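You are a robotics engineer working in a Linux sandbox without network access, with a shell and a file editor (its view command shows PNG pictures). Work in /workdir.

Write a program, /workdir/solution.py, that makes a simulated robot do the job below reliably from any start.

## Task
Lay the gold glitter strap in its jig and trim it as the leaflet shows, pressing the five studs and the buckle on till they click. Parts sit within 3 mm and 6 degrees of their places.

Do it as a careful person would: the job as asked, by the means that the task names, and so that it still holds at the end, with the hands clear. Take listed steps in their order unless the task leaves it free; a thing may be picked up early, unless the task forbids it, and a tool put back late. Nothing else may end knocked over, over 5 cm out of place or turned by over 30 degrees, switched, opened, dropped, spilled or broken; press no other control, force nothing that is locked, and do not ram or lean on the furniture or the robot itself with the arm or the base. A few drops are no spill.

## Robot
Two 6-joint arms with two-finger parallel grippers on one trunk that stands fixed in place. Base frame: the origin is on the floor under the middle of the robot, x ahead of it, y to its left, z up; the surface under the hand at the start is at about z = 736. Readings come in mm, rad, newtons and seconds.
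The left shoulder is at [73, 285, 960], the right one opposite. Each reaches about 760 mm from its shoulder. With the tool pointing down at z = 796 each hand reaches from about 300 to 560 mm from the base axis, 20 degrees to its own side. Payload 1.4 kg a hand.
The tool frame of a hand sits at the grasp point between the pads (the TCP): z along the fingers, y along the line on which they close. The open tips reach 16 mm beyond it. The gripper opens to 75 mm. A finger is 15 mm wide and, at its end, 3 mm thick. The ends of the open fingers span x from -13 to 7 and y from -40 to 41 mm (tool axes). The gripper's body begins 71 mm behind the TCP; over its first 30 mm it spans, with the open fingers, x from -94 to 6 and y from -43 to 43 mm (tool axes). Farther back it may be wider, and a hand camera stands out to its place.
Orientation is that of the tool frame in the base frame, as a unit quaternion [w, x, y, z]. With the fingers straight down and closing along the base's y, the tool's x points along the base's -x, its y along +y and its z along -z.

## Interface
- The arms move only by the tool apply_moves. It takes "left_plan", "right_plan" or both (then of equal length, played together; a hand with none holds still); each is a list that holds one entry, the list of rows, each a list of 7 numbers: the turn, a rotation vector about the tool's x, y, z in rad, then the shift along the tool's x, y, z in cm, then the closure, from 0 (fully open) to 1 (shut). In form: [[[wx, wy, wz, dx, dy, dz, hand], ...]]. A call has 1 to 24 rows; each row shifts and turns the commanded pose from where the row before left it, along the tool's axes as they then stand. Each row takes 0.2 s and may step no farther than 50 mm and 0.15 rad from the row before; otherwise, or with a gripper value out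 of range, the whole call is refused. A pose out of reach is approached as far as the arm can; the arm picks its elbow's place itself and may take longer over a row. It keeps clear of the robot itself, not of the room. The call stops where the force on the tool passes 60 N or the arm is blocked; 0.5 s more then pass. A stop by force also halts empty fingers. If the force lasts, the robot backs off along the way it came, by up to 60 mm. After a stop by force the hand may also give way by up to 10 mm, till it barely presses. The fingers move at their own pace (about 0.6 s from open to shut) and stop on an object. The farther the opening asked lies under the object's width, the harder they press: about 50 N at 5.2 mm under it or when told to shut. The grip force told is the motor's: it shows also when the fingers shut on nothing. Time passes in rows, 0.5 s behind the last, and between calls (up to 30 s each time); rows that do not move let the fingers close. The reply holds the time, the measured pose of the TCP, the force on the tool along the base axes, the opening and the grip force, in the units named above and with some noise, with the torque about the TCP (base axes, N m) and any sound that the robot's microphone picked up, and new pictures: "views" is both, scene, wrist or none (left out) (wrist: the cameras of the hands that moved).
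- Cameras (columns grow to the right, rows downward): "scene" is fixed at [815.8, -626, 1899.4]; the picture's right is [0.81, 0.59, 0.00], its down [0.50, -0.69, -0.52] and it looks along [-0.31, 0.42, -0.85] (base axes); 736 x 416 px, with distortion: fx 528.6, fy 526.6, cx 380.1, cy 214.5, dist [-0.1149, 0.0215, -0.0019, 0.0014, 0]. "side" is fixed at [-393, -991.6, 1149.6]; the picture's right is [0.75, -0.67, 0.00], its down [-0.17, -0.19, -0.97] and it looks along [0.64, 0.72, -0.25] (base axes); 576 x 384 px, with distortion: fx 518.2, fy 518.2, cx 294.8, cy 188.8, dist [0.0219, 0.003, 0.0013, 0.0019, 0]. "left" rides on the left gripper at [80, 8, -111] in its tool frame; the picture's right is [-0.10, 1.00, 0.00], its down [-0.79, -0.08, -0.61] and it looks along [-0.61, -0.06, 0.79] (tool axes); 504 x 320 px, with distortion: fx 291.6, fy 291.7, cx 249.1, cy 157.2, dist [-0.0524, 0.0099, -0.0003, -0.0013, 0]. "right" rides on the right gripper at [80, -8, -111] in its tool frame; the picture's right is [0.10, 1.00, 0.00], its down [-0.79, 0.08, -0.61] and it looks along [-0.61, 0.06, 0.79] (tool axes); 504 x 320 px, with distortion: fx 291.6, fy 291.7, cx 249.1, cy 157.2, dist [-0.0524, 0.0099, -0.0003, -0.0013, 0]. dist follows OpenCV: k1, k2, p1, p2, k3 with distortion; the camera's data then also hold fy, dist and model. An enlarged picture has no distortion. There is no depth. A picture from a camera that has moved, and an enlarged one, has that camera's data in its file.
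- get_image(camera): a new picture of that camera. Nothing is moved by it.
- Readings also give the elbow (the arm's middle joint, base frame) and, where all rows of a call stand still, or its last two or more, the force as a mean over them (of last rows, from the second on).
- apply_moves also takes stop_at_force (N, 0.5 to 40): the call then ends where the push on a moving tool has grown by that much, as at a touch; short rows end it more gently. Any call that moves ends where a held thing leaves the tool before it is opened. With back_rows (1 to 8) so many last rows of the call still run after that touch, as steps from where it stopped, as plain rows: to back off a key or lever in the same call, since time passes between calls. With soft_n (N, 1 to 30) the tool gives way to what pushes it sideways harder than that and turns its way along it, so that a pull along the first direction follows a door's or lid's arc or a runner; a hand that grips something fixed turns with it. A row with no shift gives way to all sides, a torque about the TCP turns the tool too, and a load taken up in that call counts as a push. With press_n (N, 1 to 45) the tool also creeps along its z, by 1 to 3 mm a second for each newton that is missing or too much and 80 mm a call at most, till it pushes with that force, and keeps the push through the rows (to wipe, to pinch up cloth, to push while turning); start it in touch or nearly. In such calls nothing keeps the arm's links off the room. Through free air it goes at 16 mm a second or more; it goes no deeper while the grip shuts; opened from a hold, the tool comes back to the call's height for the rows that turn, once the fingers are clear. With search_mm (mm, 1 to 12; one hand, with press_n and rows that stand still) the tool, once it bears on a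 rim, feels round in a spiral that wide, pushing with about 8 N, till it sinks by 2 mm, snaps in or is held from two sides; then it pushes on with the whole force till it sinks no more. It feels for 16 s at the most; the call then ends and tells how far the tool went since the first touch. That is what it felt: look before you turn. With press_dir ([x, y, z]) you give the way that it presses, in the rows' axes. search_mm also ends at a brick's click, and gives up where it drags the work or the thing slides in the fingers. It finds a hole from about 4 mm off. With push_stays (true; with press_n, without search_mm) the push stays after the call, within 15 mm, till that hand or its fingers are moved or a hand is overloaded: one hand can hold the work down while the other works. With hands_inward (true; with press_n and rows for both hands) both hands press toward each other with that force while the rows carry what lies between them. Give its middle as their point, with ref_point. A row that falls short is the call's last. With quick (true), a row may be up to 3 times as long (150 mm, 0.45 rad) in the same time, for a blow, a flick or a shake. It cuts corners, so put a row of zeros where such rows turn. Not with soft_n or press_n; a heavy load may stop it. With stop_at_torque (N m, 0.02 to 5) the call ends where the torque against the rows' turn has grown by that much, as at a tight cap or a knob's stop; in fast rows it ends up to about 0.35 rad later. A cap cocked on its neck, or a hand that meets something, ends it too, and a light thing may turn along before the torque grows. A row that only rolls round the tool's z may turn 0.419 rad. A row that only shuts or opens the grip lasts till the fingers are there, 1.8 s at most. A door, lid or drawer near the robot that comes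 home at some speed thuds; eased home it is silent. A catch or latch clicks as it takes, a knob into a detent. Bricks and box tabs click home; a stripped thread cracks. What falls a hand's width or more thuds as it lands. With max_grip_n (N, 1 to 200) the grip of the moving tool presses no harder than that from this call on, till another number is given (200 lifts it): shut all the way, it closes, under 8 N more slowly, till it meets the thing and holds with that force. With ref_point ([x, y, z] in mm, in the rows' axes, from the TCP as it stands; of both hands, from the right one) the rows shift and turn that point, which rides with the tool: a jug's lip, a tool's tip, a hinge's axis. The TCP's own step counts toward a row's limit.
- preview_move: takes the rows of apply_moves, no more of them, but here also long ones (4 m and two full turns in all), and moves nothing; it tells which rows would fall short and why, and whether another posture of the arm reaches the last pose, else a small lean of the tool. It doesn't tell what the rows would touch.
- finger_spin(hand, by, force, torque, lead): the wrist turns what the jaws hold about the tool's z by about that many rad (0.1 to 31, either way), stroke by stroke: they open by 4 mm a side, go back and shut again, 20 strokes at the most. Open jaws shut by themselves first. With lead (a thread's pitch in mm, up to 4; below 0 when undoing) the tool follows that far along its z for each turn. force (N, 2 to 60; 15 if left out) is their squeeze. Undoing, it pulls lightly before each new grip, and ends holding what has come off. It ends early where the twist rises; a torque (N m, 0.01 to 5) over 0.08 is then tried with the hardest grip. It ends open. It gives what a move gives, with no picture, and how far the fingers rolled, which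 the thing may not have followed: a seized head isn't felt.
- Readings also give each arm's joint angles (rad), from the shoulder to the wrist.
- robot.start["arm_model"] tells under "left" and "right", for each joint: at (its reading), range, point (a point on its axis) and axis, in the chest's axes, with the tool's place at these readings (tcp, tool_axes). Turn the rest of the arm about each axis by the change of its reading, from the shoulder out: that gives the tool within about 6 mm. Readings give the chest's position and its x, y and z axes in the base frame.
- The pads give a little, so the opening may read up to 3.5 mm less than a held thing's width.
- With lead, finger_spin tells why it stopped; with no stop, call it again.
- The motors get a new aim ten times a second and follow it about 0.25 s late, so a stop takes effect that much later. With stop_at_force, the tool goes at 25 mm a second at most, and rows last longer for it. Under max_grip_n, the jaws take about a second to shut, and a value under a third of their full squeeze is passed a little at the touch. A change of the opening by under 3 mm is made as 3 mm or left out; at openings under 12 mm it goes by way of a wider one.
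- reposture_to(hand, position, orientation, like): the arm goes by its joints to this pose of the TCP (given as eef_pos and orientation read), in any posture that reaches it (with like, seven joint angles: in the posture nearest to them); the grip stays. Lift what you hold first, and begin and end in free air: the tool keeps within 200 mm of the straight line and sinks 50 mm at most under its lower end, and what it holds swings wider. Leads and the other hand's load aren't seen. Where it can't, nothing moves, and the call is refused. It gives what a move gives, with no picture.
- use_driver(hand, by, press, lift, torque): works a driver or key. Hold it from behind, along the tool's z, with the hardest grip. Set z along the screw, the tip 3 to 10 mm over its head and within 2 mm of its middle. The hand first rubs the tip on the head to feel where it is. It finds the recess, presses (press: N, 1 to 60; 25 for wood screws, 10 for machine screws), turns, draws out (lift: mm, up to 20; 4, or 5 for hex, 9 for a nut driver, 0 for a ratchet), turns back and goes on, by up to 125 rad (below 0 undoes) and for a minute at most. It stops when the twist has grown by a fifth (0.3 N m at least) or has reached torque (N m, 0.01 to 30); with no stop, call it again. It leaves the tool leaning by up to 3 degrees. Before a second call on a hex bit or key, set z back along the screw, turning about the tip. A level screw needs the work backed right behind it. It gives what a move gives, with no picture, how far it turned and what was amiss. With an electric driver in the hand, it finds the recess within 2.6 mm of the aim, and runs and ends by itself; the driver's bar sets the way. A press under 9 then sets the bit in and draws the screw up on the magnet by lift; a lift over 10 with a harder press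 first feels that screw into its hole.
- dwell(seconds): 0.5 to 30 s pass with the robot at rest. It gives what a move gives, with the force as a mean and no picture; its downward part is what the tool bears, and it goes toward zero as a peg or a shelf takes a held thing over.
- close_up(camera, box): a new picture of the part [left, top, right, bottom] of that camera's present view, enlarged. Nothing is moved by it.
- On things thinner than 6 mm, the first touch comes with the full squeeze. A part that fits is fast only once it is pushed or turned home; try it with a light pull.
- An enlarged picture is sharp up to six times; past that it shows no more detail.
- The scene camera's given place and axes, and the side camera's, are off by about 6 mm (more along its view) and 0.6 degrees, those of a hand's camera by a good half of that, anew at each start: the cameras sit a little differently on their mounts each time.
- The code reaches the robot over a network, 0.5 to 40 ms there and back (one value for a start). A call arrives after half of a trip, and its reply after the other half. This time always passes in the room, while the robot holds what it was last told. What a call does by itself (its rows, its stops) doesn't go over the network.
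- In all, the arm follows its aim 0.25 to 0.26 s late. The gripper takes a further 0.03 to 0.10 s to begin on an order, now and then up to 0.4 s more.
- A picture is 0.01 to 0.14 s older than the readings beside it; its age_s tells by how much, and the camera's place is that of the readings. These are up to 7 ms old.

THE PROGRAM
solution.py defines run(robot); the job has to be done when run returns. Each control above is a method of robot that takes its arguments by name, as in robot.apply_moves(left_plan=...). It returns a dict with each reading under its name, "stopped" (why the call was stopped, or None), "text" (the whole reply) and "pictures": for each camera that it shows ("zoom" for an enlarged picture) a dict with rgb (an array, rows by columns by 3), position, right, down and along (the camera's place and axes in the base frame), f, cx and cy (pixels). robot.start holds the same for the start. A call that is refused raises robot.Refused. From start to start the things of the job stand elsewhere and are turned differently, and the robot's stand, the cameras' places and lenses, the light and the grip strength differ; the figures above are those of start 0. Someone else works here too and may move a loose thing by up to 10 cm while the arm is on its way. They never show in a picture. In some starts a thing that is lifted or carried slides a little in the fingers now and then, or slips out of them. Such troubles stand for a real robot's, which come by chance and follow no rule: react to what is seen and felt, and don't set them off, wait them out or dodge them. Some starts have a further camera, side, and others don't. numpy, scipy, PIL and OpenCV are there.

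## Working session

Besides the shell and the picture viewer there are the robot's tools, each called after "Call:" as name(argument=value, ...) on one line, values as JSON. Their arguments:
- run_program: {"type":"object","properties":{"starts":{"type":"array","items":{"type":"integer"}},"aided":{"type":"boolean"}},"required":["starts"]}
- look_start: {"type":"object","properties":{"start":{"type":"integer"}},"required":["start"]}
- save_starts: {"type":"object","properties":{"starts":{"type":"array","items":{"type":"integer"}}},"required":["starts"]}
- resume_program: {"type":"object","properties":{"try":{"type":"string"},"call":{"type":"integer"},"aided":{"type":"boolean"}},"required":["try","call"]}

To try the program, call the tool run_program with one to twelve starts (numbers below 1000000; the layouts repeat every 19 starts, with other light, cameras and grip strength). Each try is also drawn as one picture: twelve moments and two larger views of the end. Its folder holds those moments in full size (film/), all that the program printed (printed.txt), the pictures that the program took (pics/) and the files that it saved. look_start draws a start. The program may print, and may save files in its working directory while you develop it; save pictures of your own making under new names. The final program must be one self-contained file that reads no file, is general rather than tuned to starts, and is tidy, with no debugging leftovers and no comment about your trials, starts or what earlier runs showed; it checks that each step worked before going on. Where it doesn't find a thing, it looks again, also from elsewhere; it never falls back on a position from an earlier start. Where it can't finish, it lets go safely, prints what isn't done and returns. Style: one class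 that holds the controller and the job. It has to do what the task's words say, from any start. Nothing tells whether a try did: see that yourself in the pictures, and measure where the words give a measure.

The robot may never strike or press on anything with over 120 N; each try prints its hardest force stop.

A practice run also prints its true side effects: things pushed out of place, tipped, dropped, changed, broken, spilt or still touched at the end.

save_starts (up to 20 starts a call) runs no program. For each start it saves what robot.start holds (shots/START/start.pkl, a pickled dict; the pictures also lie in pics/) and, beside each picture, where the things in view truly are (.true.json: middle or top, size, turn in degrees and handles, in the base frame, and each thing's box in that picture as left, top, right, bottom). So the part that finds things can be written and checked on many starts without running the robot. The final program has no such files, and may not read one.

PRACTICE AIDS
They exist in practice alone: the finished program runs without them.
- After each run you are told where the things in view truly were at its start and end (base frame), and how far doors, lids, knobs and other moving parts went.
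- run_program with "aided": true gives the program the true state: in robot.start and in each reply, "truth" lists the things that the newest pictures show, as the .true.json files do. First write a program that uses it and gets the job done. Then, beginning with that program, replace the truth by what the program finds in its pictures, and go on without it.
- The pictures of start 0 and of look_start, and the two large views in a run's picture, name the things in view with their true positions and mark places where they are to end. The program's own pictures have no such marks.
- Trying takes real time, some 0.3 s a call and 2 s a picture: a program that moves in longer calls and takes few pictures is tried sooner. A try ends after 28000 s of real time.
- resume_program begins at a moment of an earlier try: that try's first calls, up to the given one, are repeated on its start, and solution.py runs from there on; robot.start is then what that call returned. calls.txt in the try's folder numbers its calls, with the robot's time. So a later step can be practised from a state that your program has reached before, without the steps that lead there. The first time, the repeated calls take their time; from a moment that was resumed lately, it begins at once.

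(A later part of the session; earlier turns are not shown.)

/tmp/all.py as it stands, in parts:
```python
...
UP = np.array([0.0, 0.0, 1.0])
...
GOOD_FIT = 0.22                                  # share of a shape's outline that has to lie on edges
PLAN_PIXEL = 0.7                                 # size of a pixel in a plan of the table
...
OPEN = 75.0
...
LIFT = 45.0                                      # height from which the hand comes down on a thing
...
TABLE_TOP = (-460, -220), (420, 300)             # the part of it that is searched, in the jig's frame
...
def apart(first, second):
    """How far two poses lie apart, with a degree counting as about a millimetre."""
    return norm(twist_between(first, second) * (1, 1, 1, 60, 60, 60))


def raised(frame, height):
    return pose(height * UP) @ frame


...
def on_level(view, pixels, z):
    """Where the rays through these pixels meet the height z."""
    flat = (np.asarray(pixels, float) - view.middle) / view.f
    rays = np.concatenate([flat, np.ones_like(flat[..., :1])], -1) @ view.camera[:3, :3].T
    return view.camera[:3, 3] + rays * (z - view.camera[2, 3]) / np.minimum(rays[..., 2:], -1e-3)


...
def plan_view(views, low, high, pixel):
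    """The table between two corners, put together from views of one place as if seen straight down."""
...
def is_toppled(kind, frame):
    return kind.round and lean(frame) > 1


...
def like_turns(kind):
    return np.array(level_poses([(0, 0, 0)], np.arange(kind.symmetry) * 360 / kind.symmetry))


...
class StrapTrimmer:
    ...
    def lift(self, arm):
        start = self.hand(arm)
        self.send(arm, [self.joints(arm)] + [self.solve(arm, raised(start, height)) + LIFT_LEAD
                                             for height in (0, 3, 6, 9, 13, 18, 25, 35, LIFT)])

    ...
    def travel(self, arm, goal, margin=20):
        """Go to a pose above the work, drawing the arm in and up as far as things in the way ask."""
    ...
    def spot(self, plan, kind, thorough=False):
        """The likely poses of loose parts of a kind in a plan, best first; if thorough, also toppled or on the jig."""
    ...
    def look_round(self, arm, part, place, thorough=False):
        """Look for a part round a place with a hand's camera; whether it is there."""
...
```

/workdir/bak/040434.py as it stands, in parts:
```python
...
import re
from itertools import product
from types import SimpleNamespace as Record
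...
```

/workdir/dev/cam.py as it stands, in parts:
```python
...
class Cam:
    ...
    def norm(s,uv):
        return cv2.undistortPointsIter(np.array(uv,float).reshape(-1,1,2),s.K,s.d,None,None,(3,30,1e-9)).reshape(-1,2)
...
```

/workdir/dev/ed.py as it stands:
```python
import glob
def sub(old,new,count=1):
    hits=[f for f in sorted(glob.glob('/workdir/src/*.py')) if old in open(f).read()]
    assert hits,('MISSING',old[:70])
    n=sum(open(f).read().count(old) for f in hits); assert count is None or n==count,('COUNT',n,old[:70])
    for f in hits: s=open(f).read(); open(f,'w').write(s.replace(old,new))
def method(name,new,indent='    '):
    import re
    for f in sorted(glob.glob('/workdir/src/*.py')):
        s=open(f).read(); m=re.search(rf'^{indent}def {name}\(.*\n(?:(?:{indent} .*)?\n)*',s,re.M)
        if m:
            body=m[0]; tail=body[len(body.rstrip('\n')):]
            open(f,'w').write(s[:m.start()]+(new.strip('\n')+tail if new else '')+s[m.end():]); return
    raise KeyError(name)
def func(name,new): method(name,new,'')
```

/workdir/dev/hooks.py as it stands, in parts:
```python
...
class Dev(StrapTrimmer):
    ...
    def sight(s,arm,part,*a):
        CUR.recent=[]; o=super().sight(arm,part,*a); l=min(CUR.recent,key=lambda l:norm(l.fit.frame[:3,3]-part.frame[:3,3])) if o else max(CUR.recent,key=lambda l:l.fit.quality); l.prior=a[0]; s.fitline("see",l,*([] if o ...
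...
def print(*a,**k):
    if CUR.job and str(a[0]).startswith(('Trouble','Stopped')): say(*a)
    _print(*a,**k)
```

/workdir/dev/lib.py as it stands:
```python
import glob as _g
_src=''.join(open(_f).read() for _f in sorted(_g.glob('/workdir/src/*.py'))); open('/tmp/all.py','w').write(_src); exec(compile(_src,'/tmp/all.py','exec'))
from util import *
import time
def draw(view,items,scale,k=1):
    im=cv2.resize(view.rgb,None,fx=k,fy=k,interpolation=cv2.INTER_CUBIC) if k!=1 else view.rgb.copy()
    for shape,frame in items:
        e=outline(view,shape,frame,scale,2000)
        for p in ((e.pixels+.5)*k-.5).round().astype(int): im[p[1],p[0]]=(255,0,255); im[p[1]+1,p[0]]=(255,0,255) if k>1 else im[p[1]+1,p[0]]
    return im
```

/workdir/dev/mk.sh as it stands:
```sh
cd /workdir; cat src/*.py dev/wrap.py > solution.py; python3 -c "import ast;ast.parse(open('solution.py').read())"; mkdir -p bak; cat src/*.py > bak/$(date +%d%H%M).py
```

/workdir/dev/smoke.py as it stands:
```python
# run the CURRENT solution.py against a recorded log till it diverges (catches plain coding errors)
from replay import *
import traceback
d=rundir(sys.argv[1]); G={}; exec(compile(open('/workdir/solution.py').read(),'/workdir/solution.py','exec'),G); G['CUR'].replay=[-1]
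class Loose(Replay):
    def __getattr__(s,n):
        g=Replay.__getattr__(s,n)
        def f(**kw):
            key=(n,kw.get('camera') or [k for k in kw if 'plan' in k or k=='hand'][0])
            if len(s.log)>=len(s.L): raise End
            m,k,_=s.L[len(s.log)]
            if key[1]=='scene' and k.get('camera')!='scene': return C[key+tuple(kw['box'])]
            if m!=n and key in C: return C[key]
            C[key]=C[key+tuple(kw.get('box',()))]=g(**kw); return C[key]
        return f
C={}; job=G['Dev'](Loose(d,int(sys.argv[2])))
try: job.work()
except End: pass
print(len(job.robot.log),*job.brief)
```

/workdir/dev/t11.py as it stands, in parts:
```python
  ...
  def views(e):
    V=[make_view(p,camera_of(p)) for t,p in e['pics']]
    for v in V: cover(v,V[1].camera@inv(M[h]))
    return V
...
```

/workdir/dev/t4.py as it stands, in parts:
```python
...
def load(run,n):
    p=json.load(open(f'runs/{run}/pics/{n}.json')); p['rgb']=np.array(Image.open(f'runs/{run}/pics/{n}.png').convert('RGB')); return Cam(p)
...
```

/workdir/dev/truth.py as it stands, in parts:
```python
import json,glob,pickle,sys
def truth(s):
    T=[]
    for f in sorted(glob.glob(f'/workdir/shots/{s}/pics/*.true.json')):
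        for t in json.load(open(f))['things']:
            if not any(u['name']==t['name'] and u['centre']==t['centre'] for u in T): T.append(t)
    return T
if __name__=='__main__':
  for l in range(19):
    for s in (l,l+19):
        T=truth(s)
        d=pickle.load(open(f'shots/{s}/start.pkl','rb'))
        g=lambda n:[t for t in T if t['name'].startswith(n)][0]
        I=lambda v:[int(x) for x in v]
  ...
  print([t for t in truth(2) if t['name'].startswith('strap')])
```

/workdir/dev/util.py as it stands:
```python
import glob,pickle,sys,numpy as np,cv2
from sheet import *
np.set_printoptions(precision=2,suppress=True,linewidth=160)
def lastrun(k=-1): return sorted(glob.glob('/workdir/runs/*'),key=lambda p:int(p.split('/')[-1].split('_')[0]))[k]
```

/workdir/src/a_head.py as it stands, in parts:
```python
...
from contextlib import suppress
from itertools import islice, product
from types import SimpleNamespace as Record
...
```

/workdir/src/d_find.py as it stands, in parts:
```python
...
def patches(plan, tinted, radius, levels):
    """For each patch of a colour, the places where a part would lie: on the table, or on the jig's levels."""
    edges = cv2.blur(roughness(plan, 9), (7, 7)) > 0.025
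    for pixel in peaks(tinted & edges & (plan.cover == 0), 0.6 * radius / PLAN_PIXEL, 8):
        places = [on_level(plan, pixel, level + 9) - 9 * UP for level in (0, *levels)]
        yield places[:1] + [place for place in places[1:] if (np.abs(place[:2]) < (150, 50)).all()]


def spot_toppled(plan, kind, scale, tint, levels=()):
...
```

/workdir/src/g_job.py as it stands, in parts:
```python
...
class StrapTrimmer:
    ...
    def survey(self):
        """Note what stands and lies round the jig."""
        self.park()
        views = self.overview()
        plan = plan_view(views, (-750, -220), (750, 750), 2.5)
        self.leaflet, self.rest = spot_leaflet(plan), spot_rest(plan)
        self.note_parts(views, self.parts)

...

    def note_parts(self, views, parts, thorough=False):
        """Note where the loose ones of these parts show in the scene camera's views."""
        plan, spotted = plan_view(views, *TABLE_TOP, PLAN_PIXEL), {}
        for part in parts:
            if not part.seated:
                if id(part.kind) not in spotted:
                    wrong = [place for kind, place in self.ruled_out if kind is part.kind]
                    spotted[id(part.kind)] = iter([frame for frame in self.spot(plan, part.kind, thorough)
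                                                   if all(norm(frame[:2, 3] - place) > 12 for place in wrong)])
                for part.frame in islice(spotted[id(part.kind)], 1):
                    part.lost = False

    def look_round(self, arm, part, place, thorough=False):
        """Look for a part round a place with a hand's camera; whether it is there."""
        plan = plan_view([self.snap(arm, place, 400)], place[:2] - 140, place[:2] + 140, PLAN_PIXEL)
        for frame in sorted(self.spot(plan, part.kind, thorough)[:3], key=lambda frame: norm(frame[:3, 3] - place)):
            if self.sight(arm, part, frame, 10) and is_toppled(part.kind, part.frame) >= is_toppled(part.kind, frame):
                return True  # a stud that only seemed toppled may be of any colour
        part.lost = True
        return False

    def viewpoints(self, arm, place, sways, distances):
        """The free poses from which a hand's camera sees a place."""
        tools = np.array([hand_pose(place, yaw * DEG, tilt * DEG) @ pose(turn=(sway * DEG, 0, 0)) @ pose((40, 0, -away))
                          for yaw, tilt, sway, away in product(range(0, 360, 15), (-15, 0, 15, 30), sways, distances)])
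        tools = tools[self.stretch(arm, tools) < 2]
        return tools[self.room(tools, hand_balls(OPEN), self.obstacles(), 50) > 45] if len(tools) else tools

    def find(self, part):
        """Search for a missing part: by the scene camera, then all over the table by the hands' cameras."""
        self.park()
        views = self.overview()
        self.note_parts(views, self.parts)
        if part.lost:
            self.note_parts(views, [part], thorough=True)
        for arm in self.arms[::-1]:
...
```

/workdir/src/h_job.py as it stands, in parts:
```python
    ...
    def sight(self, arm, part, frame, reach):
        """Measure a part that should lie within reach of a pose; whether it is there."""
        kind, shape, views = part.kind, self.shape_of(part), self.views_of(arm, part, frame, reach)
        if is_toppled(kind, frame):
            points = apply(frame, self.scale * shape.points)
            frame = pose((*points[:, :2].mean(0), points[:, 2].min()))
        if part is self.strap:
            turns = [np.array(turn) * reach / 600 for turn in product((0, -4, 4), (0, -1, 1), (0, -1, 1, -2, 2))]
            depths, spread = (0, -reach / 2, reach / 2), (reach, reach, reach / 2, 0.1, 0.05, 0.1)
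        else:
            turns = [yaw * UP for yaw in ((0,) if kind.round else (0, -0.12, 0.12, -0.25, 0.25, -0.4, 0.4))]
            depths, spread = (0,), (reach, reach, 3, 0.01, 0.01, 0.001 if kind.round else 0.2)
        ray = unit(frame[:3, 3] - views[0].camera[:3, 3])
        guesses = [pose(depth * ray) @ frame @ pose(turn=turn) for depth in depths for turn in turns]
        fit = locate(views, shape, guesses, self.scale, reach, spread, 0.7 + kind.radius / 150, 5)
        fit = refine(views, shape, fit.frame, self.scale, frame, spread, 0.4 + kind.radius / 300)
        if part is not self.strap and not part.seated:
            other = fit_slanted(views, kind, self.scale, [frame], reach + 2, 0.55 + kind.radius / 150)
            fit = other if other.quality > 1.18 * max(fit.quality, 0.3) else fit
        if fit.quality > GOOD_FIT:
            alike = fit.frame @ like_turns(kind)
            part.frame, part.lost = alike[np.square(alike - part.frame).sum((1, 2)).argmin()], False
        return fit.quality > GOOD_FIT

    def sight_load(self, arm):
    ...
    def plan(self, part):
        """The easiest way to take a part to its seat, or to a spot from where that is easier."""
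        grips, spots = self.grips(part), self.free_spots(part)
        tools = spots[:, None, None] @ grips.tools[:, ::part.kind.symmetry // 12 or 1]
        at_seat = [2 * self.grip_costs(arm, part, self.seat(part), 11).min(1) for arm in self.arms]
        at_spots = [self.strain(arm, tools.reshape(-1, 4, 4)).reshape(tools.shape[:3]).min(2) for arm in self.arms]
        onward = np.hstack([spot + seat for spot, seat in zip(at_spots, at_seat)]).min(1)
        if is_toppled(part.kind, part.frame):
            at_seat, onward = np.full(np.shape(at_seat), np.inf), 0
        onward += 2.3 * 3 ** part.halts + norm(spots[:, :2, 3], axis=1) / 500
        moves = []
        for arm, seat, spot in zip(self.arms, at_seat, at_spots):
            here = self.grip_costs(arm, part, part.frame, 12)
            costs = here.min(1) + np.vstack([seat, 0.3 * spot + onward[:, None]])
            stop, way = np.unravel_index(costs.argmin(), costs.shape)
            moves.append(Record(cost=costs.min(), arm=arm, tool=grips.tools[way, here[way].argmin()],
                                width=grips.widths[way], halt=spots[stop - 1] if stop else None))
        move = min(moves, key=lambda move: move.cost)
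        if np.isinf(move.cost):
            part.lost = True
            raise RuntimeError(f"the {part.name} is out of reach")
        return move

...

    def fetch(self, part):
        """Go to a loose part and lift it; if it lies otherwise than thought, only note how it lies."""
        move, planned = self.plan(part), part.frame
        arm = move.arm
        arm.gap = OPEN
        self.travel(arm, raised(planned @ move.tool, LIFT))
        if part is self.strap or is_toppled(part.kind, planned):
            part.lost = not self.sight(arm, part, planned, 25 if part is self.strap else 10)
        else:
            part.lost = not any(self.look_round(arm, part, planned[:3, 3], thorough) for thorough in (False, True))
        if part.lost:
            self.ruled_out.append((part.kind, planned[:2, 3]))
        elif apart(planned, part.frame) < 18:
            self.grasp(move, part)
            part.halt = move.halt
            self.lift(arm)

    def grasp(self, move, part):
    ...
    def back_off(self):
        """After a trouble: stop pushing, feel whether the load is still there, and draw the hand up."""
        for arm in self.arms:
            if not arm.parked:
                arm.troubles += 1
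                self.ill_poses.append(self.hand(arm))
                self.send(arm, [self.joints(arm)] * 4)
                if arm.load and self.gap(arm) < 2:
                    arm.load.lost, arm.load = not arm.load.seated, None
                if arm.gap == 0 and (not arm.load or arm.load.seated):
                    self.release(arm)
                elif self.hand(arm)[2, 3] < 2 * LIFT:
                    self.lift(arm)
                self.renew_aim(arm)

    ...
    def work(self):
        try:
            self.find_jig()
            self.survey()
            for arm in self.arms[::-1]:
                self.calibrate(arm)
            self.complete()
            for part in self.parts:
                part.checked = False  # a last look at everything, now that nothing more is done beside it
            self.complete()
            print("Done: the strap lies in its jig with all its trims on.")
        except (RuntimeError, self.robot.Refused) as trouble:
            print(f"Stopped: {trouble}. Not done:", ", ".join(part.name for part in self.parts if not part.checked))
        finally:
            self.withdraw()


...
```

```bash
cd /workdir && grep -h " PLAN " runs/02[7-9]*/trace.txt runs/03*/trace.txt | awk '{for(i=1;i<=NF;i++) if($i=="tilt") print $(i-1), $0}' | sort -rn | head -40 | cut -c1-160; cat dev/t34.py | head -30; cat dev/replay.py
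```

```text
869.51 231 PLAN buckle left 869.51 tilt -20 at [-106. -127. 0.] halt None t 410.20
629.22 536 PLAN second teal stud left 629.22 tilt -77 at [-161. -220. 12.] 135 halt [ 3.39 -83.39] t 802.70
628.62 525 PLAN second teal stud left 628.62 tilt -77 at [-161. -220. 12.] 135 halt [ 3.39 -83.39] t 781.20
628.02 513 PLAN second teal stud left 628.02 tilt -77 at [-161. -220. 12.] 135 halt [ 3.39 -83.39] t 759.10
627.42 501 PLAN second teal stud left 627.42 tilt -77 at [-161. -220. 12.] 135 halt [ 3.39 -83.39] t 737.10
626.82 489 PLAN second teal stud left 626.82 tilt -77 at [-161. -220. 12.] 135 halt [ 3.39 -83.39] t 715.00
626.22 477 PLAN second teal stud left 626.22 tilt -77 at [-161. -220. 12.] 135 halt [ 3.39 -83.39] t 693.10
625.64 465 PLAN second teal stud left 625.64 tilt -77 at [-161. -220. 12.] 135 halt [ 3.39 -83.39] t 671.30
625.03 453 PLAN second teal stud left 625.03 tilt -77 at [-161. -220. 12.] 135 halt [ 3.39 -83.39] t 649.40
624.41 441 PLAN second teal stud left 624.41 tilt -77 at [-161. -220. 12.] 135 halt [ 3.39 -83.39] t 627.40
623.82 429 PLAN second teal stud left 623.82 tilt -77 at [-161. -220. 12.] 135 halt [ 3.39 -83.39] t 605.50
623.31 417 PLAN second teal stud left 623.31 tilt -77 at [-161. -220. 12.] 135 halt [ 3.39 -83.39] t 578.60
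356.75 1120 PLAN second teal stud right 356.75 tilt -65 at [ 276. -218. 6.] 90 halt [ 77.63 -80. ] t 1603.00
331.79 35 PLAN first red stud left 331.79 tilt 40 at [ -20. -187. 0.] halt [ 80. -80.] t 500.80
151.85 664 PLAN buckle right 151.85 tilt 40 at [-110. -132. 0.] 0 halt [ 40. -110.] t 1373.80
72.67 179 PLAN large white ring right 72.67 tilt -20 at [ 209. -109. -1.] 0 halt None t 289.90
53.15 1072 PLAN second teal stud right 53.15 tilt -67 at [-19. 6. 7.] 92 halt [ 77.48 -80. ] t 1527.10
48.72 319 PLAN first teal stud left 48.72 tilt 71 at [ 307. -118. 7.] 91 halt [ 37.44 -80. ] t 887.00
46.77 502 PLAN yellow stud right 46.77 tilt 67 at [-36. -71. 9.] 87 halt [ 1.57 -81.57] t 1580.30
43.78 609 PLAN yellow stud right 43.78 tilt 67 at [-36. -71. 9.] 87 halt [ 1.57 -81.57] t 1915.80
41.14 347 PLAN yellow stud left 41.14 tilt 66 at [-35. -71. 9.] 86 halt [ 37.8 -80. ] t 1088.00
38.95 308 PLAN yellow stud left 38.95 tilt 66 at [-36. -71. 9.] 86 halt [ 37.8 -80. ] t 974.60
37.49 532 PLAN yellow stud right 37.49 tilt 66 at [-36. -71. 9.] 86 halt [ 1.54 -81.54] t 1676.20
37.13 576 PLAN yellow stud right 37.13 tilt 66 at [-36. -71. 9.] 86 halt [ 1.56 -81.56] t 1818.00
36.55 517 PLAN yellow stud right 36.55 tilt 66 at [-36. -71. 9.] 86 halt [ 1.55 -81.55] t 1628.60
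36.14 383 PLAN yellow stud right 36.14 tilt 66 at [-36. -71. 9.] 86 halt [ 1.56 -81.56] t 1199.00
36.13 331 PLAN yellow stud right 36.13 tilt 67 at [-36. -71. 8.] 87 halt [ 1.58 -81.58] t 1040.00
35.80 488 PLAN yellow stud right 35.80 tilt 66 at [-36. -71. 9.] 86 halt [ 1.56 -81.56] t 1533.50
35.27 561 PLAN yellow stud right 35.27 tilt 66 at [-36. -71. 9.] 86 halt [ 1.53 -81.53] t 1770.30
35.05 546 PLAN yellow stud right 35.05 tilt 66 at [-36. -71. 8.] 86 halt [ 1.56 -81.56] t 1723.00
33.21 293 PLAN yellow stud right 33.21 tilt 67 at [-36. -71. 8.] 87 halt [ 1.58 -81.58] t 927.50
32.91 427 PLAN yellow stud right 32.91 tilt 66 at [-35. -71. 9.] 86 halt [ 1.56 -81.56] t 1339.90
32.85 592 PLAN yellow stud right 32.85 tilt 66 at [-36. -71. 9.] 86 halt [ 1.56 -81.56] t 1866.50
32.09 369 PLAN yellow stud right 32.09 tilt 67 at [-36. -71. 8.] 87 halt [ 1.59 -81.59] t 1152.60
32.07 216 PLAN second red stud left 32.07 tilt -20 at [144. -51. -1.] halt None t 384.10
31.44 316 PLAN yellow stud right 31.44 tilt 67 at [-36. -71. 9.] 87 halt [ 1.57 -81.57] t 992.70
30.93 458 PLAN yellow stud right 30.93 tilt 67 at [-36. -71. 9.] 87 halt [ 1.57 -81.57] t 1437.90
30.59 277 PLAN yellow stud right 30.59 tilt 67 at [-36. -71. 9.] 87 halt [ 1.57 -81.57] t 879.30
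30.42 411 PLAN yellow stud right 30.42 tilt 66 at [-36. -71. 9.] 86 halt [ 1.55 -81.55] t 1291.70
30.08 354 PLAN yellow stud right 30.08 tilt 66 at [-36. -71. 9.] 86 halt [ 1.56 -81.56] t 1105.20
import re,glob,sys,numpy as np
A={}
for d in sorted(sum([glob.glob(f'/workdir/runs/{r}_*') for r in sys.argv[1:]],[])):
    L=open(d+'/trace.txt').read().split('\n')
    for i,l in enumerate(L):
        m=re.search(r'-> (\d) True',l)
        if m and 'see' in L[i-1]: A.setdefault(int(m[1]),[]).append(float(L[i-1].split()[3]))
for k,v in A.items(): print(k,sorted(v)[:5],np.median(v))
import sys,glob,pickle,os
from util import *
from PIL import Image
class End(BaseException): pass
class Replay:
    class Refused(Exception): pass
    def __init__(s,d,stop=10**9):
        s.start,s.L=pickle.load(open(d+'/log.pkl','rb')); s.log=[]; s.stop=stop; s.truth=s.start.get('truth')
        s.P=iter(sorted(glob.glob(d+'/pics/*_zoom.png'),key=lambda p:int(os.path.basename(p).split('_')[0])))
    def __getattr__(s,n):
        def f(**kw):
            if len(s.log)>=min(len(s.L),s.stop): raise End
            m,k,o=s.L[len(s.log)]; s.log.append(1)
            if m!=n: print('diverged at',len(s.log)); raise End
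            s.truth=o.get('truth') or s.truth
            if 'zoom' in o['pictures']: o={**o,'pictures':{'zoom':{**o['pictures']['zoom'],'rgb':np.array(Image.open(next(s.P)).convert('RGB'))}}}
            return o
        return f
def rundir(a): return sorted(glob.glob(f'/workdir/runs/*{a}' if '_' in a else f'/workdir/runs/*_start{a}'))[-1]
def replay(d,stop=10**9,want=1):
    G={}; src=open(d+'/solution.py').read()
    if os.path.exists(d+'/hooks.py'): src=src.replace('/workdir/dev/hooks.py',d+'/hooks.py')
    exec(src,G); G['CUR'].replay=want; job=G['Dev'](Replay(d,stop))
    try: job.work()
    except (End,RuntimeError): pass
    return G,job
def overlay(G,l,frame=None):
    out=[]
    for v in l.views:
        im=v.rgb.copy(); im[v.cover>0]=im[v.cover>0]*.6+(0,0,50)
        e=G['outline'](v,l.shape,l.fit.frame if frame is None else frame,l.scale,2000)
        for p in e.pixels.round().astype(int): im[p[1]:p[1]+2,p[0]:p[0]+2]=(255,0,255)
        out.append(im if im.shape[1]<600 else cv2.resize(im,(504,320),interpolation=cv2.INTER_AREA))
    return out
if __name__=='__main__':
    N=list(map(int,sys.argv[2:])); G,job=replay(rundir(sys.argv[1]),max(N),N); ims=[];lab=[]
    for l in G['FITS']:
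        if int(l.tag.split()[0]) in N:
            for im in overlay(G,l): ims.append(im); lab.append(l.tag)
    sheet(ims,3,labels=lab)
```

```bash
cd /workdir && grep -H " PLAN " runs/02[7-9]*/trace.txt runs/030*/trace.txt runs/031*/trace.txt runs/038*/trace.txt | awk '{for(i=1;i<=NF;i++) if($i=="tilt") print $(i-1), $0}' | sort -rn | grep -v "038_start27" | head -24 | cut -c1-170; cat dev/plans.py; cat dev/worlds.py
```

```text
869.51 runs/031_start18/trace.txt:231 PLAN buckle left 869.51 tilt -20 at [-106. -127. 0.] halt None t 410.20
356.75 runs/038_start22/trace.txt:1120 PLAN second teal stud right 356.75 tilt -65 at [ 276. -218. 6.] 90 halt [ 77.63 -80. ] t 1603.00
53.15 runs/038_start22/trace.txt:1072 PLAN second teal stud right 53.15 tilt -67 at [-19. 6. 7.] 92 halt [ 77.48 -80. ] t 1527.10
32.07 runs/031_start11/trace.txt:216 PLAN second red stud left 32.07 tilt -20 at [144. -51. -1.] halt None t 384.10
8.95 runs/038_start22/trace.txt:1171 PLAN second teal stud right 8.95 tilt -58 at [-16. 6. 34.] 90 halt [ 41.68 -78.32] t 1677.50
8.43 runs/028_start14/trace.txt:308 PLAN yellow stud right 8.43 tilt 30 at [42. 67. -0.] halt [ 0. -80.] t 437.30
8.18 runs/038_start19/trace.txt:594 PLAN second red stud left 8.18 tilt 65 at [-269. -79. 13.] 135 halt [-43.64 -83.64] t 794.00
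8.11 runs/030_start20/trace.txt:530 PLAN second red stud left 8.11 tilt 30 at [ 96. 126. -1.] halt [ 0. -80.] t 734.00
7.90 runs/030_start20/trace.txt:382 PLAN second teal stud right 7.90 tilt 40 at [207. 120. -0.] halt [ 40. -80.] t 501.50
7.82 runs/031_start11/trace.txt:175 PLAN second teal stud right 7.82 tilt 0 at [ 37. 121. -0.] halt [ 0. -80.] t 308.80
7.79 runs/038_start19/trace.txt:702 PLAN buckle right 7.79 tilt 0 at [ 45. -80. -0.] 0 halt [ 0. -110.] t 937.00
7.49 runs/028_start14/trace.txt:284 PLAN yellow stud right 7.49 tilt 20 at [42. 67. -0.] halt None t 399.70
7.24 runs/028_start12/trace.txt:512 PLAN second red stud left 7.24 tilt 20 at [-45. -49. -1.] halt None t 706.10
7.13 runs/028_start14/trace.txt:397 PLAN first teal stud right 7.13 tilt 30 at [95. 93. -0.] halt [ 0. -80.] t 545.00
7.08 runs/028_start17/trace.txt:527 PLAN buckle right 7.08 tilt 30 at [171. 137. -0.] halt [ 0. -110.] t 764.10
6.99 runs/038_start22/trace.txt:114 PLAN strap left 6.99 tilt 10 at [-266. -56. 18.] 13 halt [-240. -140.] t 194.90
6.86 runs/038_start22/trace.txt:151 PLAN strap left 6.86 tilt -10 at [-258. -43. 12.] 2 halt [-240. -140.] t 236.90
6.64 runs/038_start22/trace.txt:1265 PLAN first red stud right 6.64 tilt -10 at [312. 33. -0.] 0 halt None t 1793.90
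6.45 runs/038_start22/trace.txt:1014 PLAN first teal stud right 6.45 tilt -20 at [ 281. -139. 1.] 0 halt None t 1457.00
6.35 runs/028_start12/trace.txt:144 PLAN large white ring left 6.35 tilt 30 at [77. 74. -1.] halt [ 0. -110.] t 226.70
6.30 runs/031_start13/trace.txt:185 PLAN first red stud right 6.30 tilt 0 at [386. 97. -1.] halt [ 40. -80.] t 339.80
6.30 runs/031_start13/trace.txt:169 PLAN second teal stud right 6.30 tilt 0 at [104. 55. -0.] halt [ 40. -80.] t 318.80
6.30 runs/031_start13/trace.txt:152 PLAN first teal stud right 6.30 tilt 0 at [293. -27. -0.] halt [ 40. -80.] t 287.90
6.30 runs/028_start17/trace.txt:259 PLAN yellow stud right 6.30 tilt 30 at [219. 167. -0.] halt [ 0. -80.] t 383.90
from lib import *
W=pickle.load(open('dev/worlds.pkl','rb'))
class Fake:
    def __init__(s,l): s.start=pickle.load(open(f'shots/{l}/start.pkl','rb'))
def world(l):
    j=StrapTrimmer(Fake(l)); w=W[l]; j.scene_base=w['base']; j.scale=w['scale']; j.leaflet=w['leaflet']; j.rest=w['rest']
    for a in j.arms: a.base=w['base']
    for p,f in zip(j.parts,w['frames']): p.frame,p.lost=(np.eye(4),True) if f is None else (f,False)
    return j
if __name__=='__main__':
  for l in list(map(int,sys.argv[1:])) or range(19):
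    j=world(l); print(l,end=' '); t=time.time()
    for p in j.parts:
        while not p.lost:
            try: m=j.plan(p)
            except RuntimeError: print('FAIL',end=' '); break
            x=''
            if m.halt is None and p.clicks:
                a=m.arm; a.load=p; a.held=inv(m.tool); j.gap=lambda a:m.width; c,f=j.easiest(a,j.seat(p)[None]); a.load=None
                q=j.solve(a,f@m.tool); j.joints=lambda a:q
                E=[min(effort(a.side,q,j.push(a,q,52*w)) for w in circle(s,-1)) for s in (0,.06,.12,.18,.24)]
                k=np.argmin(np.maximum(E,1.05)); aim=j.push(a,q,-54*UP); x=f's{k}'*int(k>0)+f"!{E[k]:.2f}"*int(E[k]>1.05)+'L'*int(aim[3]>1.55)
            print(f'{m.arm.name[0]}{m.cost:.1f}/{np.arcsin(-m.tool[2,0])/DEG:.0f}{x}',end=' ' if m.halt is None else f'>')
            if m.halt is None: break
            p.frame=m.halt; p.halts+=1
        p.frame=j.seat(p); p.seated=True
    print(round(time.time()-t))
from lib import *
from truth import truth
class Fake:
    def __init__(s,l): s.start=pickle.load(open(f'shots/{l}/start.pkl','rb'))
W={}; ims=[]
for l in range(19):
    P,_=pickle.load(open(glob.glob(f'runs/01[12]_start{l}/log.pkl')[0],'rb')); T=truth(l)
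    j=StrapTrimmer(Fake(l)); j.send=lambda *a:0; V=[make_view(p,j.scene_base@camera_of(p)) for p in P]; j.overview=lambda:V
    j.find_jig(); j.survey(); sc=T[0]['size'][0]/230
    key=lambda p:[w for w in ('large','small','yellow','teal','red','buckle') if w in p.name][0]
    d=[];used=[]
    for p in j.parts[1:]:
        if p.frame is None: continue
        t=min([t for t in T if key(p) in t['name']],key=lambda t:norm(apply(j.scene_base,t['centre'])-p.frame[:3,3])); e=p.frame[:3,3]-apply(j.scene_base,[*t['centre'][:2],t['foot_top_z'][0]])
        if norm(e)<45: d.append(e); used.append(t)
        else: p.frame=None
    base=pose(np.median(d,0))@j.scene_base; miss=[]
    for p in j.parts[1:]:
        if p.frame is None:
            t=[t for t in T if key(p) in t['name'] and t not in used]; miss.append(p.name)
            if t: t=t[0]; used.append(t); p.frame=base@pose([*t['centre'][:2],t['foot_top_z'][0]],t['yaw']*DEG*UP)
    W[l]=dict(base=base,scale=sc,leaflet=j.leaflet,rest=j.rest,frames=[p.frame for p in j.parts]); print(l,round(j.scale,3),round(sc,3),miss)
    b=j.leaflet[0][:8]; o,u,w=b[0],b[4]-b[0],b[1]-b[0]
    g=o+np.linspace(.5,1,300)[None,:,None]*u+np.linspace(.36,0,150)[:,None,None]*w
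    im=np.zeros((150,300,3),np.uint8)
    for v in V: px=project(v,g); m=in_sight(v,px,1); im[m]=sample(v.rgb,px)[m]
    ims.append(im)
pickle.dump(W,open('dev/worlds.pkl','wb')); sheet(ims,5)
```

```bash
cd /workdir/dev && cat > /tmp/e.py <<'EOF'
from ed import *
# A
sub("""                    arm.load.lost, arm.load = not arm.load.seated, None
""","""                    arm.load.seated, arm.load = True, None  # it may have fallen into its seat: look there first
""")
sub("""        if fit.quality > GOOD_FIT:
            alike = fit.frame @ like_turns(kind)
            part.frame, part.lost = alike[np.square(alike - part.frame).sum((1, 2)).argmin()], False
        return fit.quality > GOOD_FIT
""","""        if fit.quality < GOOD_FIT * (1.5 if part.seated and part is not self.strap else 1):
            return False
        alike = fit.frame @ like_turns(kind)
        part.frame, part.lost = alike[np.square(alike - part.frame).sum((1, 2)).argmin()], False
        return True
""")
# B
method("note_parts",'''
    def note_parts(self, views, parts, thorough=False):
        """Note where the loose ones of these parts show in the scene camera's views."""
        plan, spotted = plan_view(views, *TABLE_TOP, PLAN_PIXEL), {}
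        taken = self.ruled_out + [(twin.kind, twin.frame) for twin in self.parts if thorough and not twin.lost]
        for part in sorted((part for part in parts if not part.seated), key=lambda part: part.lost):
            if id(part.kind) not in spotted:
                spotted[id(part.kind)] = self.spot(plan, part.kind, thorough)
            for frame in spotted[id(part.kind)]:
                if all(kind is not part.kind or norm((frame - other)[:2, 3]) > 12 for kind, other in taken):
                    part.frame, part.lost = frame, False
                    taken.append((part.kind, frame))
                    break
''')
sub("from itertools import islice, product","from itertools import product")
# C
sub("""        if np.isinf(move.cost):
            part.lost = True
""","""        if np.isinf(move.cost):
            self.rule_out(part, part.frame)
""")
method("fetch",'''
    def fetch(self, part):
        """Go to a loose part and lift it; if it lies otherwise than thought, only note how it lies."""
        move, planned = self.plan(part), part.frame
        arm = move.arm
        arm.gap = OPEN
        try:
            self.travel(arm, raised(planned @ move.tool, LIFT))
        finally:
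            self.confirm(arm, part)
        if not part.lost and apart(planned, part.frame) < 18:
            self.grasp(move, part)
            part.halt = move.halt
            self.lift(arm)
''')
sub('''                return True  # a stud that only seemed toppled may be of any colour
        part.lost = True
        return False
''','''                return True  # a stud that only seemed toppled may be of any colour
        part.lost = True
        return False

    def confirm(self, arm, part):
        """Measure a loose part with a hand's camera, or note that it isn't anywhere near."""
        frame = part.frame
        if part is self.strap or is_toppled(part.kind, frame):
            found = self.sight(arm, part, frame, 25 if part is self.strap else 10)
        else:
            found = any(self.look_round(arm, part, frame[:3, 3], thorough) for thorough in (False, True))
        if not found:
            self.rule_out(part, frame)

    def rule_out(self, part, frame):
        part.lost = True
        self.ruled_out.append((part.kind, frame))
''')
sub("""        places = [on_level(plan, pixel, level + 9) - 9 * UP for level in (0, *levels)]
        yield places[:1] + [place for place in places[1:] if (np.abs(place[:2]) < (150, 50)).all()]
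""","""        places = [on_level(plan, pixel, level + 9) - 9 * UP for level in (0, *levels)]
        if min(*pixel, *(plan.size - pixel)) > 8:
            yield places[:1] + [place for place in places[1:] if (np.abs(place[:2]) < (150, 50)).all()]
""")
# D
sub("""        except (RuntimeError, self.robot.Refused) as trouble:
            print(f"Stopped""","""        except Exception as trouble:
            print(f"Stopped""")
EOF
python3 /tmp/e.py 2>&1 || (cp /tmp/e.py e_tmp.py && python3 e_tmp.py); cd .. && grep -n "ruled_out" src/*.py; grep -n "" runs/038_start26/trace.txt | sed -n 1,5p; grep -n "DROP\|FIND\|Trouble" runs/038_start26/trace.txt | head -30
```

```text
Traceback (most recent call last):
  File "/tmp/e.py", line 1, in <module>
    from ed import *
ModuleNotFoundError: No module named 'ed'
src/g_job.py:15:        self.leaflet, self.rest, self.ruled_out, self.ill_poses = [], [], [], []
src/g_job.py:305:        taken = self.ruled_out + [(twin.kind, twin.frame) for twin in self.parts if thorough and not twin.lost]
src/g_job.py:336:        self.ruled_out.append((part.kind, frame))
src/g_job.py:363:            self.ruled_out.clear()
1:22 JIG 0.95 missing []
2:64 CAL right scale 0.9523 off [ 0. 0.2 0.7 -2.4 -1.9 1.6] mount [ 2.7 -2. -2.9 -0.4 0.1 -0.1] 29:0.59 36:0.56 42:0.58 46:0.61 50:0.52 55:0.65 60:0.56 64:0.57
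3:104 CAL left scale 0.9524 off [ 0.1 -0.1 0.6 -3.4 0.6 -1.4] mount [ 5.3 0.7 0.1 -0.3 -0.4 -0. ] 73:0.61 77:0.62 82:0.59 86:0.60 91:0.60 96:0.55 100:0.43 104:0.63
4:104 PLAN strap left 1.90 tilt 10 at [-189. -19. 8.] 15 halt None t 214.60
5:107 see q 0.62 [-1.7 -2.4 2.7 -0.2 0. 0.5] sd 0.10
11:123 DROP jig
14:128 Trouble with the strap: the strap isn't seen in the hand
16:132 FIND strap
70:271 DROP jig
73:275 Trouble with the small pink ring: the small pink ring isn't seen in the hand
79:286 FIND small pink ring
80:353 Trouble with the small pink ring: the small pink ring is nowhere to be seen
86:360 FIND small pink ring
87:425 Trouble with the small pink ring: the small pink ring is nowhere to be seen
93:432 FIND small pink ring
94:498 Trouble with the small pink ring: the small pink ring is nowhere to be seen
100:507 FIND small pink ring
101:574 Trouble with the small pink ring: the small pink ring is nowhere to be seen
107:582 FIND small pink ring
108:649 Trouble with the small pink ring: the small pink ring is nowhere to be seen
114:656 FIND small pink ring
115:722 Trouble with the small pink ring: the small pink ring is nowhere to be seen
121:730 FIND small pink ring
122:796 Trouble with the small pink ring: the small pink ring is nowhere to be seen
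128:803 FIND small pink ring
129:868 Trouble with the small pink ring: the small pink ring is nowhere to be seen
135:875 FIND small pink ring
136:939 Trouble with the small pink ring: the small pink ring is nowhere to be seen
142:947 FIND small pink ring
143:1014 Trouble with the small pink ring: the small pink ring is nowhere to be seen
149:1022 FIND small pink ring
150:1088 Trouble with the small pink ring: the small pink ring is nowhere to be seen
```

```bash
cd /workdir && rm -f dev/e_tmp.py && sh dev/mk.sh && cd dev && timeout 500 python3 smoke.py 030_start4 260 2>&1 | tail -5
```

```text
Trouble with the strap: something keeps the hand from its place
diverged at 102
diverged at 103
103 [0l BACK BACK
```

```bash
cd /workdir/dev && timeout 550 python3 smoke.py 038_start19 260 2>&1 | tail -5; head -12 ../runs/038_start19/trace.txt | cut -c1-150
```

```text
Trouble with the strap: something keeps the hand from its place
Trouble with the strap: something keeps the hand from its place
Trouble with the strap: something keeps the hand from its place
Stopped: the strap can't be set. Not done: strap, large white ring, small pink ring, yellow stud, first teal stud, second teal stud, first red stud, second red stud, buckle
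121 [0l DROPmid BACK BACK BACK BACK BACK BACK BACK BACK BACK BACK BACK BACK
21 JIG 1.04 missing []
56 CAL right scale 1.0643 off [-0.2 0. 1.4 -2. 0.2 1.7] mount [ 1.1 3.1 -3.3 -0. -0.3 -0.1] 28:0.69 33:0.64 38:0.57 42:0.65 46:0.52 49:0.53 53:0.56 56
96 CAL left scale 1.0660 off [ 2.1 0.1 0.5 -1.5 -3.3 -1.4] mount [-2.8 2.2 7.6 0.2 -0.1 -0.1] 66:0.53 70:0.63 74:0.54 78:0.63 83:0.57 87:0.56 91:0.63 
96 PLAN strap left 3.46 tilt 0 at [-221. -78. 17.] 0 halt [ -80. -140.] t 185.50
100 see q 0.57 [-4.9 -8.1 -2.4 -0.5 0.1 -0.4] sd 0.20
104 see q 0.59 [ 0.2 0. -0. -0.1 -0. -0. ] sd 0.10
107 see q 0.57 [ 0.7 -0.4 0.1 0. -0. -0.1] sd 0.10
110 settle 3 [-0.9 -0.8 -1.1 0.3 -0. 0.4]
111 gap 4.30 50.00
112 DROP mid
115 load q 0.03 [-1.5 -4.2 -1.1 -0.4 0.4 2.1] sd 0.50 alt 0.19
115 Trouble with the strap: the strap isn't seen in the hand
```

Call:
run_program(starts=[26,27,21,25], aided=true)

```text
start 26: the program ran to its end; ended at 1043 s after 768 calls; force stops 0; side effects: none; picture: runs/039_start26/film.png
truly, at the start (base frame, mm): glitter strap middle [456.0, 232.0, 761.0], turned -18.0 degrees; large petal ring middle [538.0, -11.0, 743.0], turned 109.0 degrees; small petal ring middle [322.0, -171.0, 743.0], turned -24.0 degrees; yellow bead stud middle [293.0, -107.0, 745.0], turned 155.0 degrees; teal jewel stud middle [365.0, -33.0, 745.0], turned 67.0 degrees; teal jewel stud middle [398.0, 59.0, 745.0], turned -58.0 degrees; red jewel stud middle [317.0, -308.0, 745.0], turned 34.0 degrees; red jewel stud middle [303.0, 49.0, 745.0], turned -58.0 degrees; trim buckle middle [399.0, -259.0, 743.0], turned -11.0 degrees
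truly, at the end (base frame, mm): glitter strap middle [458.0, 45.0, 773.0], turned -95.0 degrees; large petal ring middle [458.0, 32.0, 769.0], turned 144.0 degrees; small petal ring middle [457.0, 31.0, 776.0], turned -5.0 degrees; yellow bead stud middle [457.0, 31.0, 786.0], turned 146.0 degrees; teal jewel stud middle [461.0, 69.0, 771.0], turned -94.0 degrees; teal jewel stud middle [454.0, -6.0, 771.0], turned -85.0 degrees; red jewel stud middle [452.0, -29.0, 771.0], turned 27.0 degrees; red jewel stud middle [463.0, 92.0, 771.0], turned -81.0 degrees; trim buckle middle [466.0, 128.0, 769.0], turned 85.0 degrees
Trouble with the strap: the strap isn't seen in the hand
Trouble with the small pink ring: the small pink ring isn't seen in the hand
Trouble with the first red stud: the first red stud isn't seen in the hand
Done: the strap lies in its jig with all its trims on.
[0l DROPjig slid slid p2 BACK BAD0 [0r p2 [1r p1 [2r DROPjig p-2 BACK BAD2 FIND [2l p1 [3l p3 snap F11 [4l p1 snap F20 [5r DROPjig slid slid p3 F45 snap TOP20 BAD5 [6l DROPmid BACK BAD6 FIND [6rT FIND [6l snap p1 F5 [7r p1 snap F20 [8r [8l p3 snap F20 BACK | real 683 cpu 90

start 27: the program ran to its end; ended at 822 s after 606 calls; force stops 0; side effects: none; picture: runs/039_start27/film.png
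truly, at the start (base frame, mm): glitter strap middle [391.0, 173.0, 768.0], turned -60.0 degrees; large petal ring middle [229.0, -218.0, 752.0], turned -103.0 degrees; small petal ring middle [233.0, -139.0, 752.0], turned 78.0 degrees; yellow bead stud middle [250.0, -51.0, 754.0], turned -96.0 degrees; teal jewel stud middle [257.0, -354.0, 754.0], turned 145.0 degrees; teal jewel stud middle [410.0, -139.0, 754.0], turned -151.0 degrees; red jewel stud middle [284.0, -223.0, 754.0], turned -122.0 degrees; red jewel stud middle [427.0, -97.0, 754.0], turned 15.0 degrees; trim buckle middle [341.0, -239.0, 752.0], turned -79.0 degrees; strap leaflet middle [614.0, -28.0, 887.0], turned -99.0 degrees
truly, at the end (base frame, mm): glitter strap middle [359.0, -22.0, 783.0], turned -97.0 degrees; large petal ring middle [357.0, -36.0, 778.0], turned -36.0 degrees; small petal ring middle [357.0, -36.0, 786.0], turned 114.0 degrees; yellow bead stud middle [289.0, -72.0, 755.0], turned 92.0 degrees; teal jewel stud middle [257.0, -354.0, 754.0], turned 145.0 degrees; teal jewel stud middle [409.0, -139.0, 754.0], turned -151.0 degrees; red jewel stud middle [229.0, -278.0, 754.0], turned -119.0 degrees; red jewel stud middle [465.0, -97.0, 754.0], turned 31.0 degrees; trim buckle middle [341.0, -239.0, 752.0], turned -79.0 degrees
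Trouble with the strap: the strap isn't seen in the hand
Trouble with the large white ring: the arm can't follow its path
Trouble with the yellow stud: the yellow stud isn't under the fingers
Trouble with the yellow stud: the yellow stud isn't seen in the hand
Trouble with the yellow stud: something keeps the hand from its place
Trouble with the yellow stud: something keeps the hand from its place
Trouble with the yellow stud: something keeps the hand from its place
Trouble with the yellow stud: something keeps the hand from its place
Trouble with the yellow stud: something keeps the hand from its place
Trouble with the yellow stud: something keeps the hand from its place
Trouble with the yellow stud: something keeps the hand from its place
Trouble with the yellow stud: something keeps the hand from its place
Trouble with the yellow stud: something keeps the hand from its place
Trouble with the yellow stud: something keeps the hand from its place
Stopped: the yellow stud can't be set. Not done: yellow stud, first teal stud, second teal stud, first red stud, second red stud, buckle
[0l DROPjig p-2 BACK BAD0 FIND [0l p4 [1r BACK [1r p2 [2r p1 [3r BACK [3rT [3l DROPmid BACK BAD3 FIND [3r [3rT BACK [3rT BACK [3rT BACK [3lT BACK [3rT BACK [3rT BACK [3rT BACK [3rT BACK [3rT BACK [3rT BACK BACK | real 513 cpu 75

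start 21: the program ran to its end; ended at 1341 s after 976 calls; force stops 0; side effects: none; picture: runs/039_start21/film.png
truly, at the start (base frame, mm): glitter strap middle [412.0, 291.0, 768.0], turned 168.0 degrees; large petal ring middle [398.0, 100.0, 750.0], turned -150.0 degrees; small petal ring middle [469.0, -270.0, 750.0], turned -167.0 degrees; yellow bead stud middle [659.0, -161.0, 753.0], turned 168.0 degrees; teal jewel stud middle [329.0, 37.0, 753.0], turned -37.0 degrees; teal jewel stud middle [566.0, -164.0, 753.0], turned 95.0 degrees; red jewel stud middle [367.0, -110.0, 753.0], turned 21.0 degrees; red jewel stud middle [318.0, -25.0, 753.0], turned 158.0 degrees; trim buckle middle [480.0, -144.0, 750.0], turned -70.0 degrees; strap leaflet middle [710.0, 194.0, 873.0], turned -92.0 degrees
truly, at the end (base frame, mm): glitter strap middle [498.0, 86.0, 782.0], turned -93.0 degrees; large petal ring middle [498.0, 71.0, 777.0], turned 28.0 degrees; small petal ring middle [498.0, 72.0, 785.0], turned -124.0 degrees; yellow bead stud middle [498.0, 72.0, 795.0], turned 62.0 degrees; teal jewel stud middle [496.0, 32.0, 779.0], turned -175.0 degrees; teal jewel stud middle [500.0, 111.0, 779.0], turned 106.0 degrees; red jewel stud middle [501.0, 135.0, 779.0], turned 20.0 degrees; red jewel stud middle [495.0, 8.0, 779.0], turned -43.0 degrees; trim buckle middle [503.0, 172.0, 777.0], turned -93.0 degrees
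Trouble with the strap: the strap isn't seen in the hand
Trouble with the yellow stud: the yellow stud isn't seen in the hand
Trouble with the second teal stud: the second teal stud isn't seen in the hand
Trouble with the second red stud: the second red stud isn't seen in the hand
Done: the strap lies in its jig with all its trims on.
[0l DROPjig slid p-1 BACK BAD0 [0l p1 [1l p1 [2r [2l p3 [3r [3l DROPjig p-2 BACK BAD3 FIND [3l p1 snap F34 [4r [4l p1 snap F36 [5l DROPmid BACK BAD5 FIND [5l [5rT FIND [5r [5l p5 snap F35 [6l p1 snap F40 [7l DROPmid BACK BAD7 FIND [7l [7rT FIND [7r p1 snap F32 [8r [8l p1 snap F34 BACK | real 878 cpu 101

start 25: the program ran to its end; ended at 1037 s after 810 calls; force stops 0; side effects: none; picture: runs/039_start25/film.png
truly, at the start (base frame, mm): glitter strap middle [570.0, 206.0, 753.0], turned 69.0 degrees; large petal ring middle [581.0, -10.0, 741.0], turned -144.0 degrees; small petal ring middle [349.0, -292.0, 741.0], turned -11.0 degrees; yellow bead stud middle [482.0, -359.0, 743.0], turned -4.0 degrees; teal jewel stud middle [540.0, -129.0, 743.0], turned -122.0 degrees; teal jewel stud middle [353.0, 25.0, 743.0], turned -81.0 degrees; red jewel stud middle [313.0, -367.0, 743.0], turned -27.0 degrees; red jewel stud middle [550.0, -258.0, 743.0], turned -102.0 degrees; trim buckle middle [556.0, -199.0, 741.0], turned -165.0 degrees; strap leaflet middle [708.0, -194.0, 869.0], turned -101.0 degrees
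truly, at the end (base frame, mm): glitter strap middle [476.0, -107.0, 772.0], turned -100.0 degrees; large petal ring middle [473.0, -121.0, 768.0], turned -99.0 degrees; small petal ring middle [473.0, -121.0, 776.0], turned 51.0 degrees; yellow bead stud middle [473.0, -121.0, 786.0], turned -36.0 degrees; teal jewel stud middle [466.0, -160.0, 770.0], turned 30.0 degrees; teal jewel stud middle [480.0, -81.0, 770.0], turned -62.0 degrees; red jewel stud middle [462.0, -184.0, 770.0], turned -57.0 degrees; red jewel stud middle [484.0, -58.0, 770.0], turned -103.0 degrees; trim buckle middle [490.0, -20.0, 768.0], turned 80.0 degrees
Trouble with the strap: the strap isn't seen in the hand
Trouble with the small pink ring: the small pink ring isn't seen in the hand
Trouble with the first teal stud: the first teal stud isn't seen in the hand
Trouble with the second red stud: the second red stud isn't seen in the hand
Done: the strap lies in its jig with all its trims on.
[0l DROPmid BACK BAD0 FIND [0l [0r FIND [0r p1 [1r [1r p1 [2r DROPmid BACK BAD2 FIND [2r p1 [3r p1 snap F33 [4r DROPjig p-2 BACK BAD4 FIND [4r p1 snap F32 [5r p5 snap F29 [6r p2 snap F19 [7r DROPmid BACK BAD7 FIND [7r p1 snap F21 [8r p1 snap F19 BACK | real 697 cpu 95
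```

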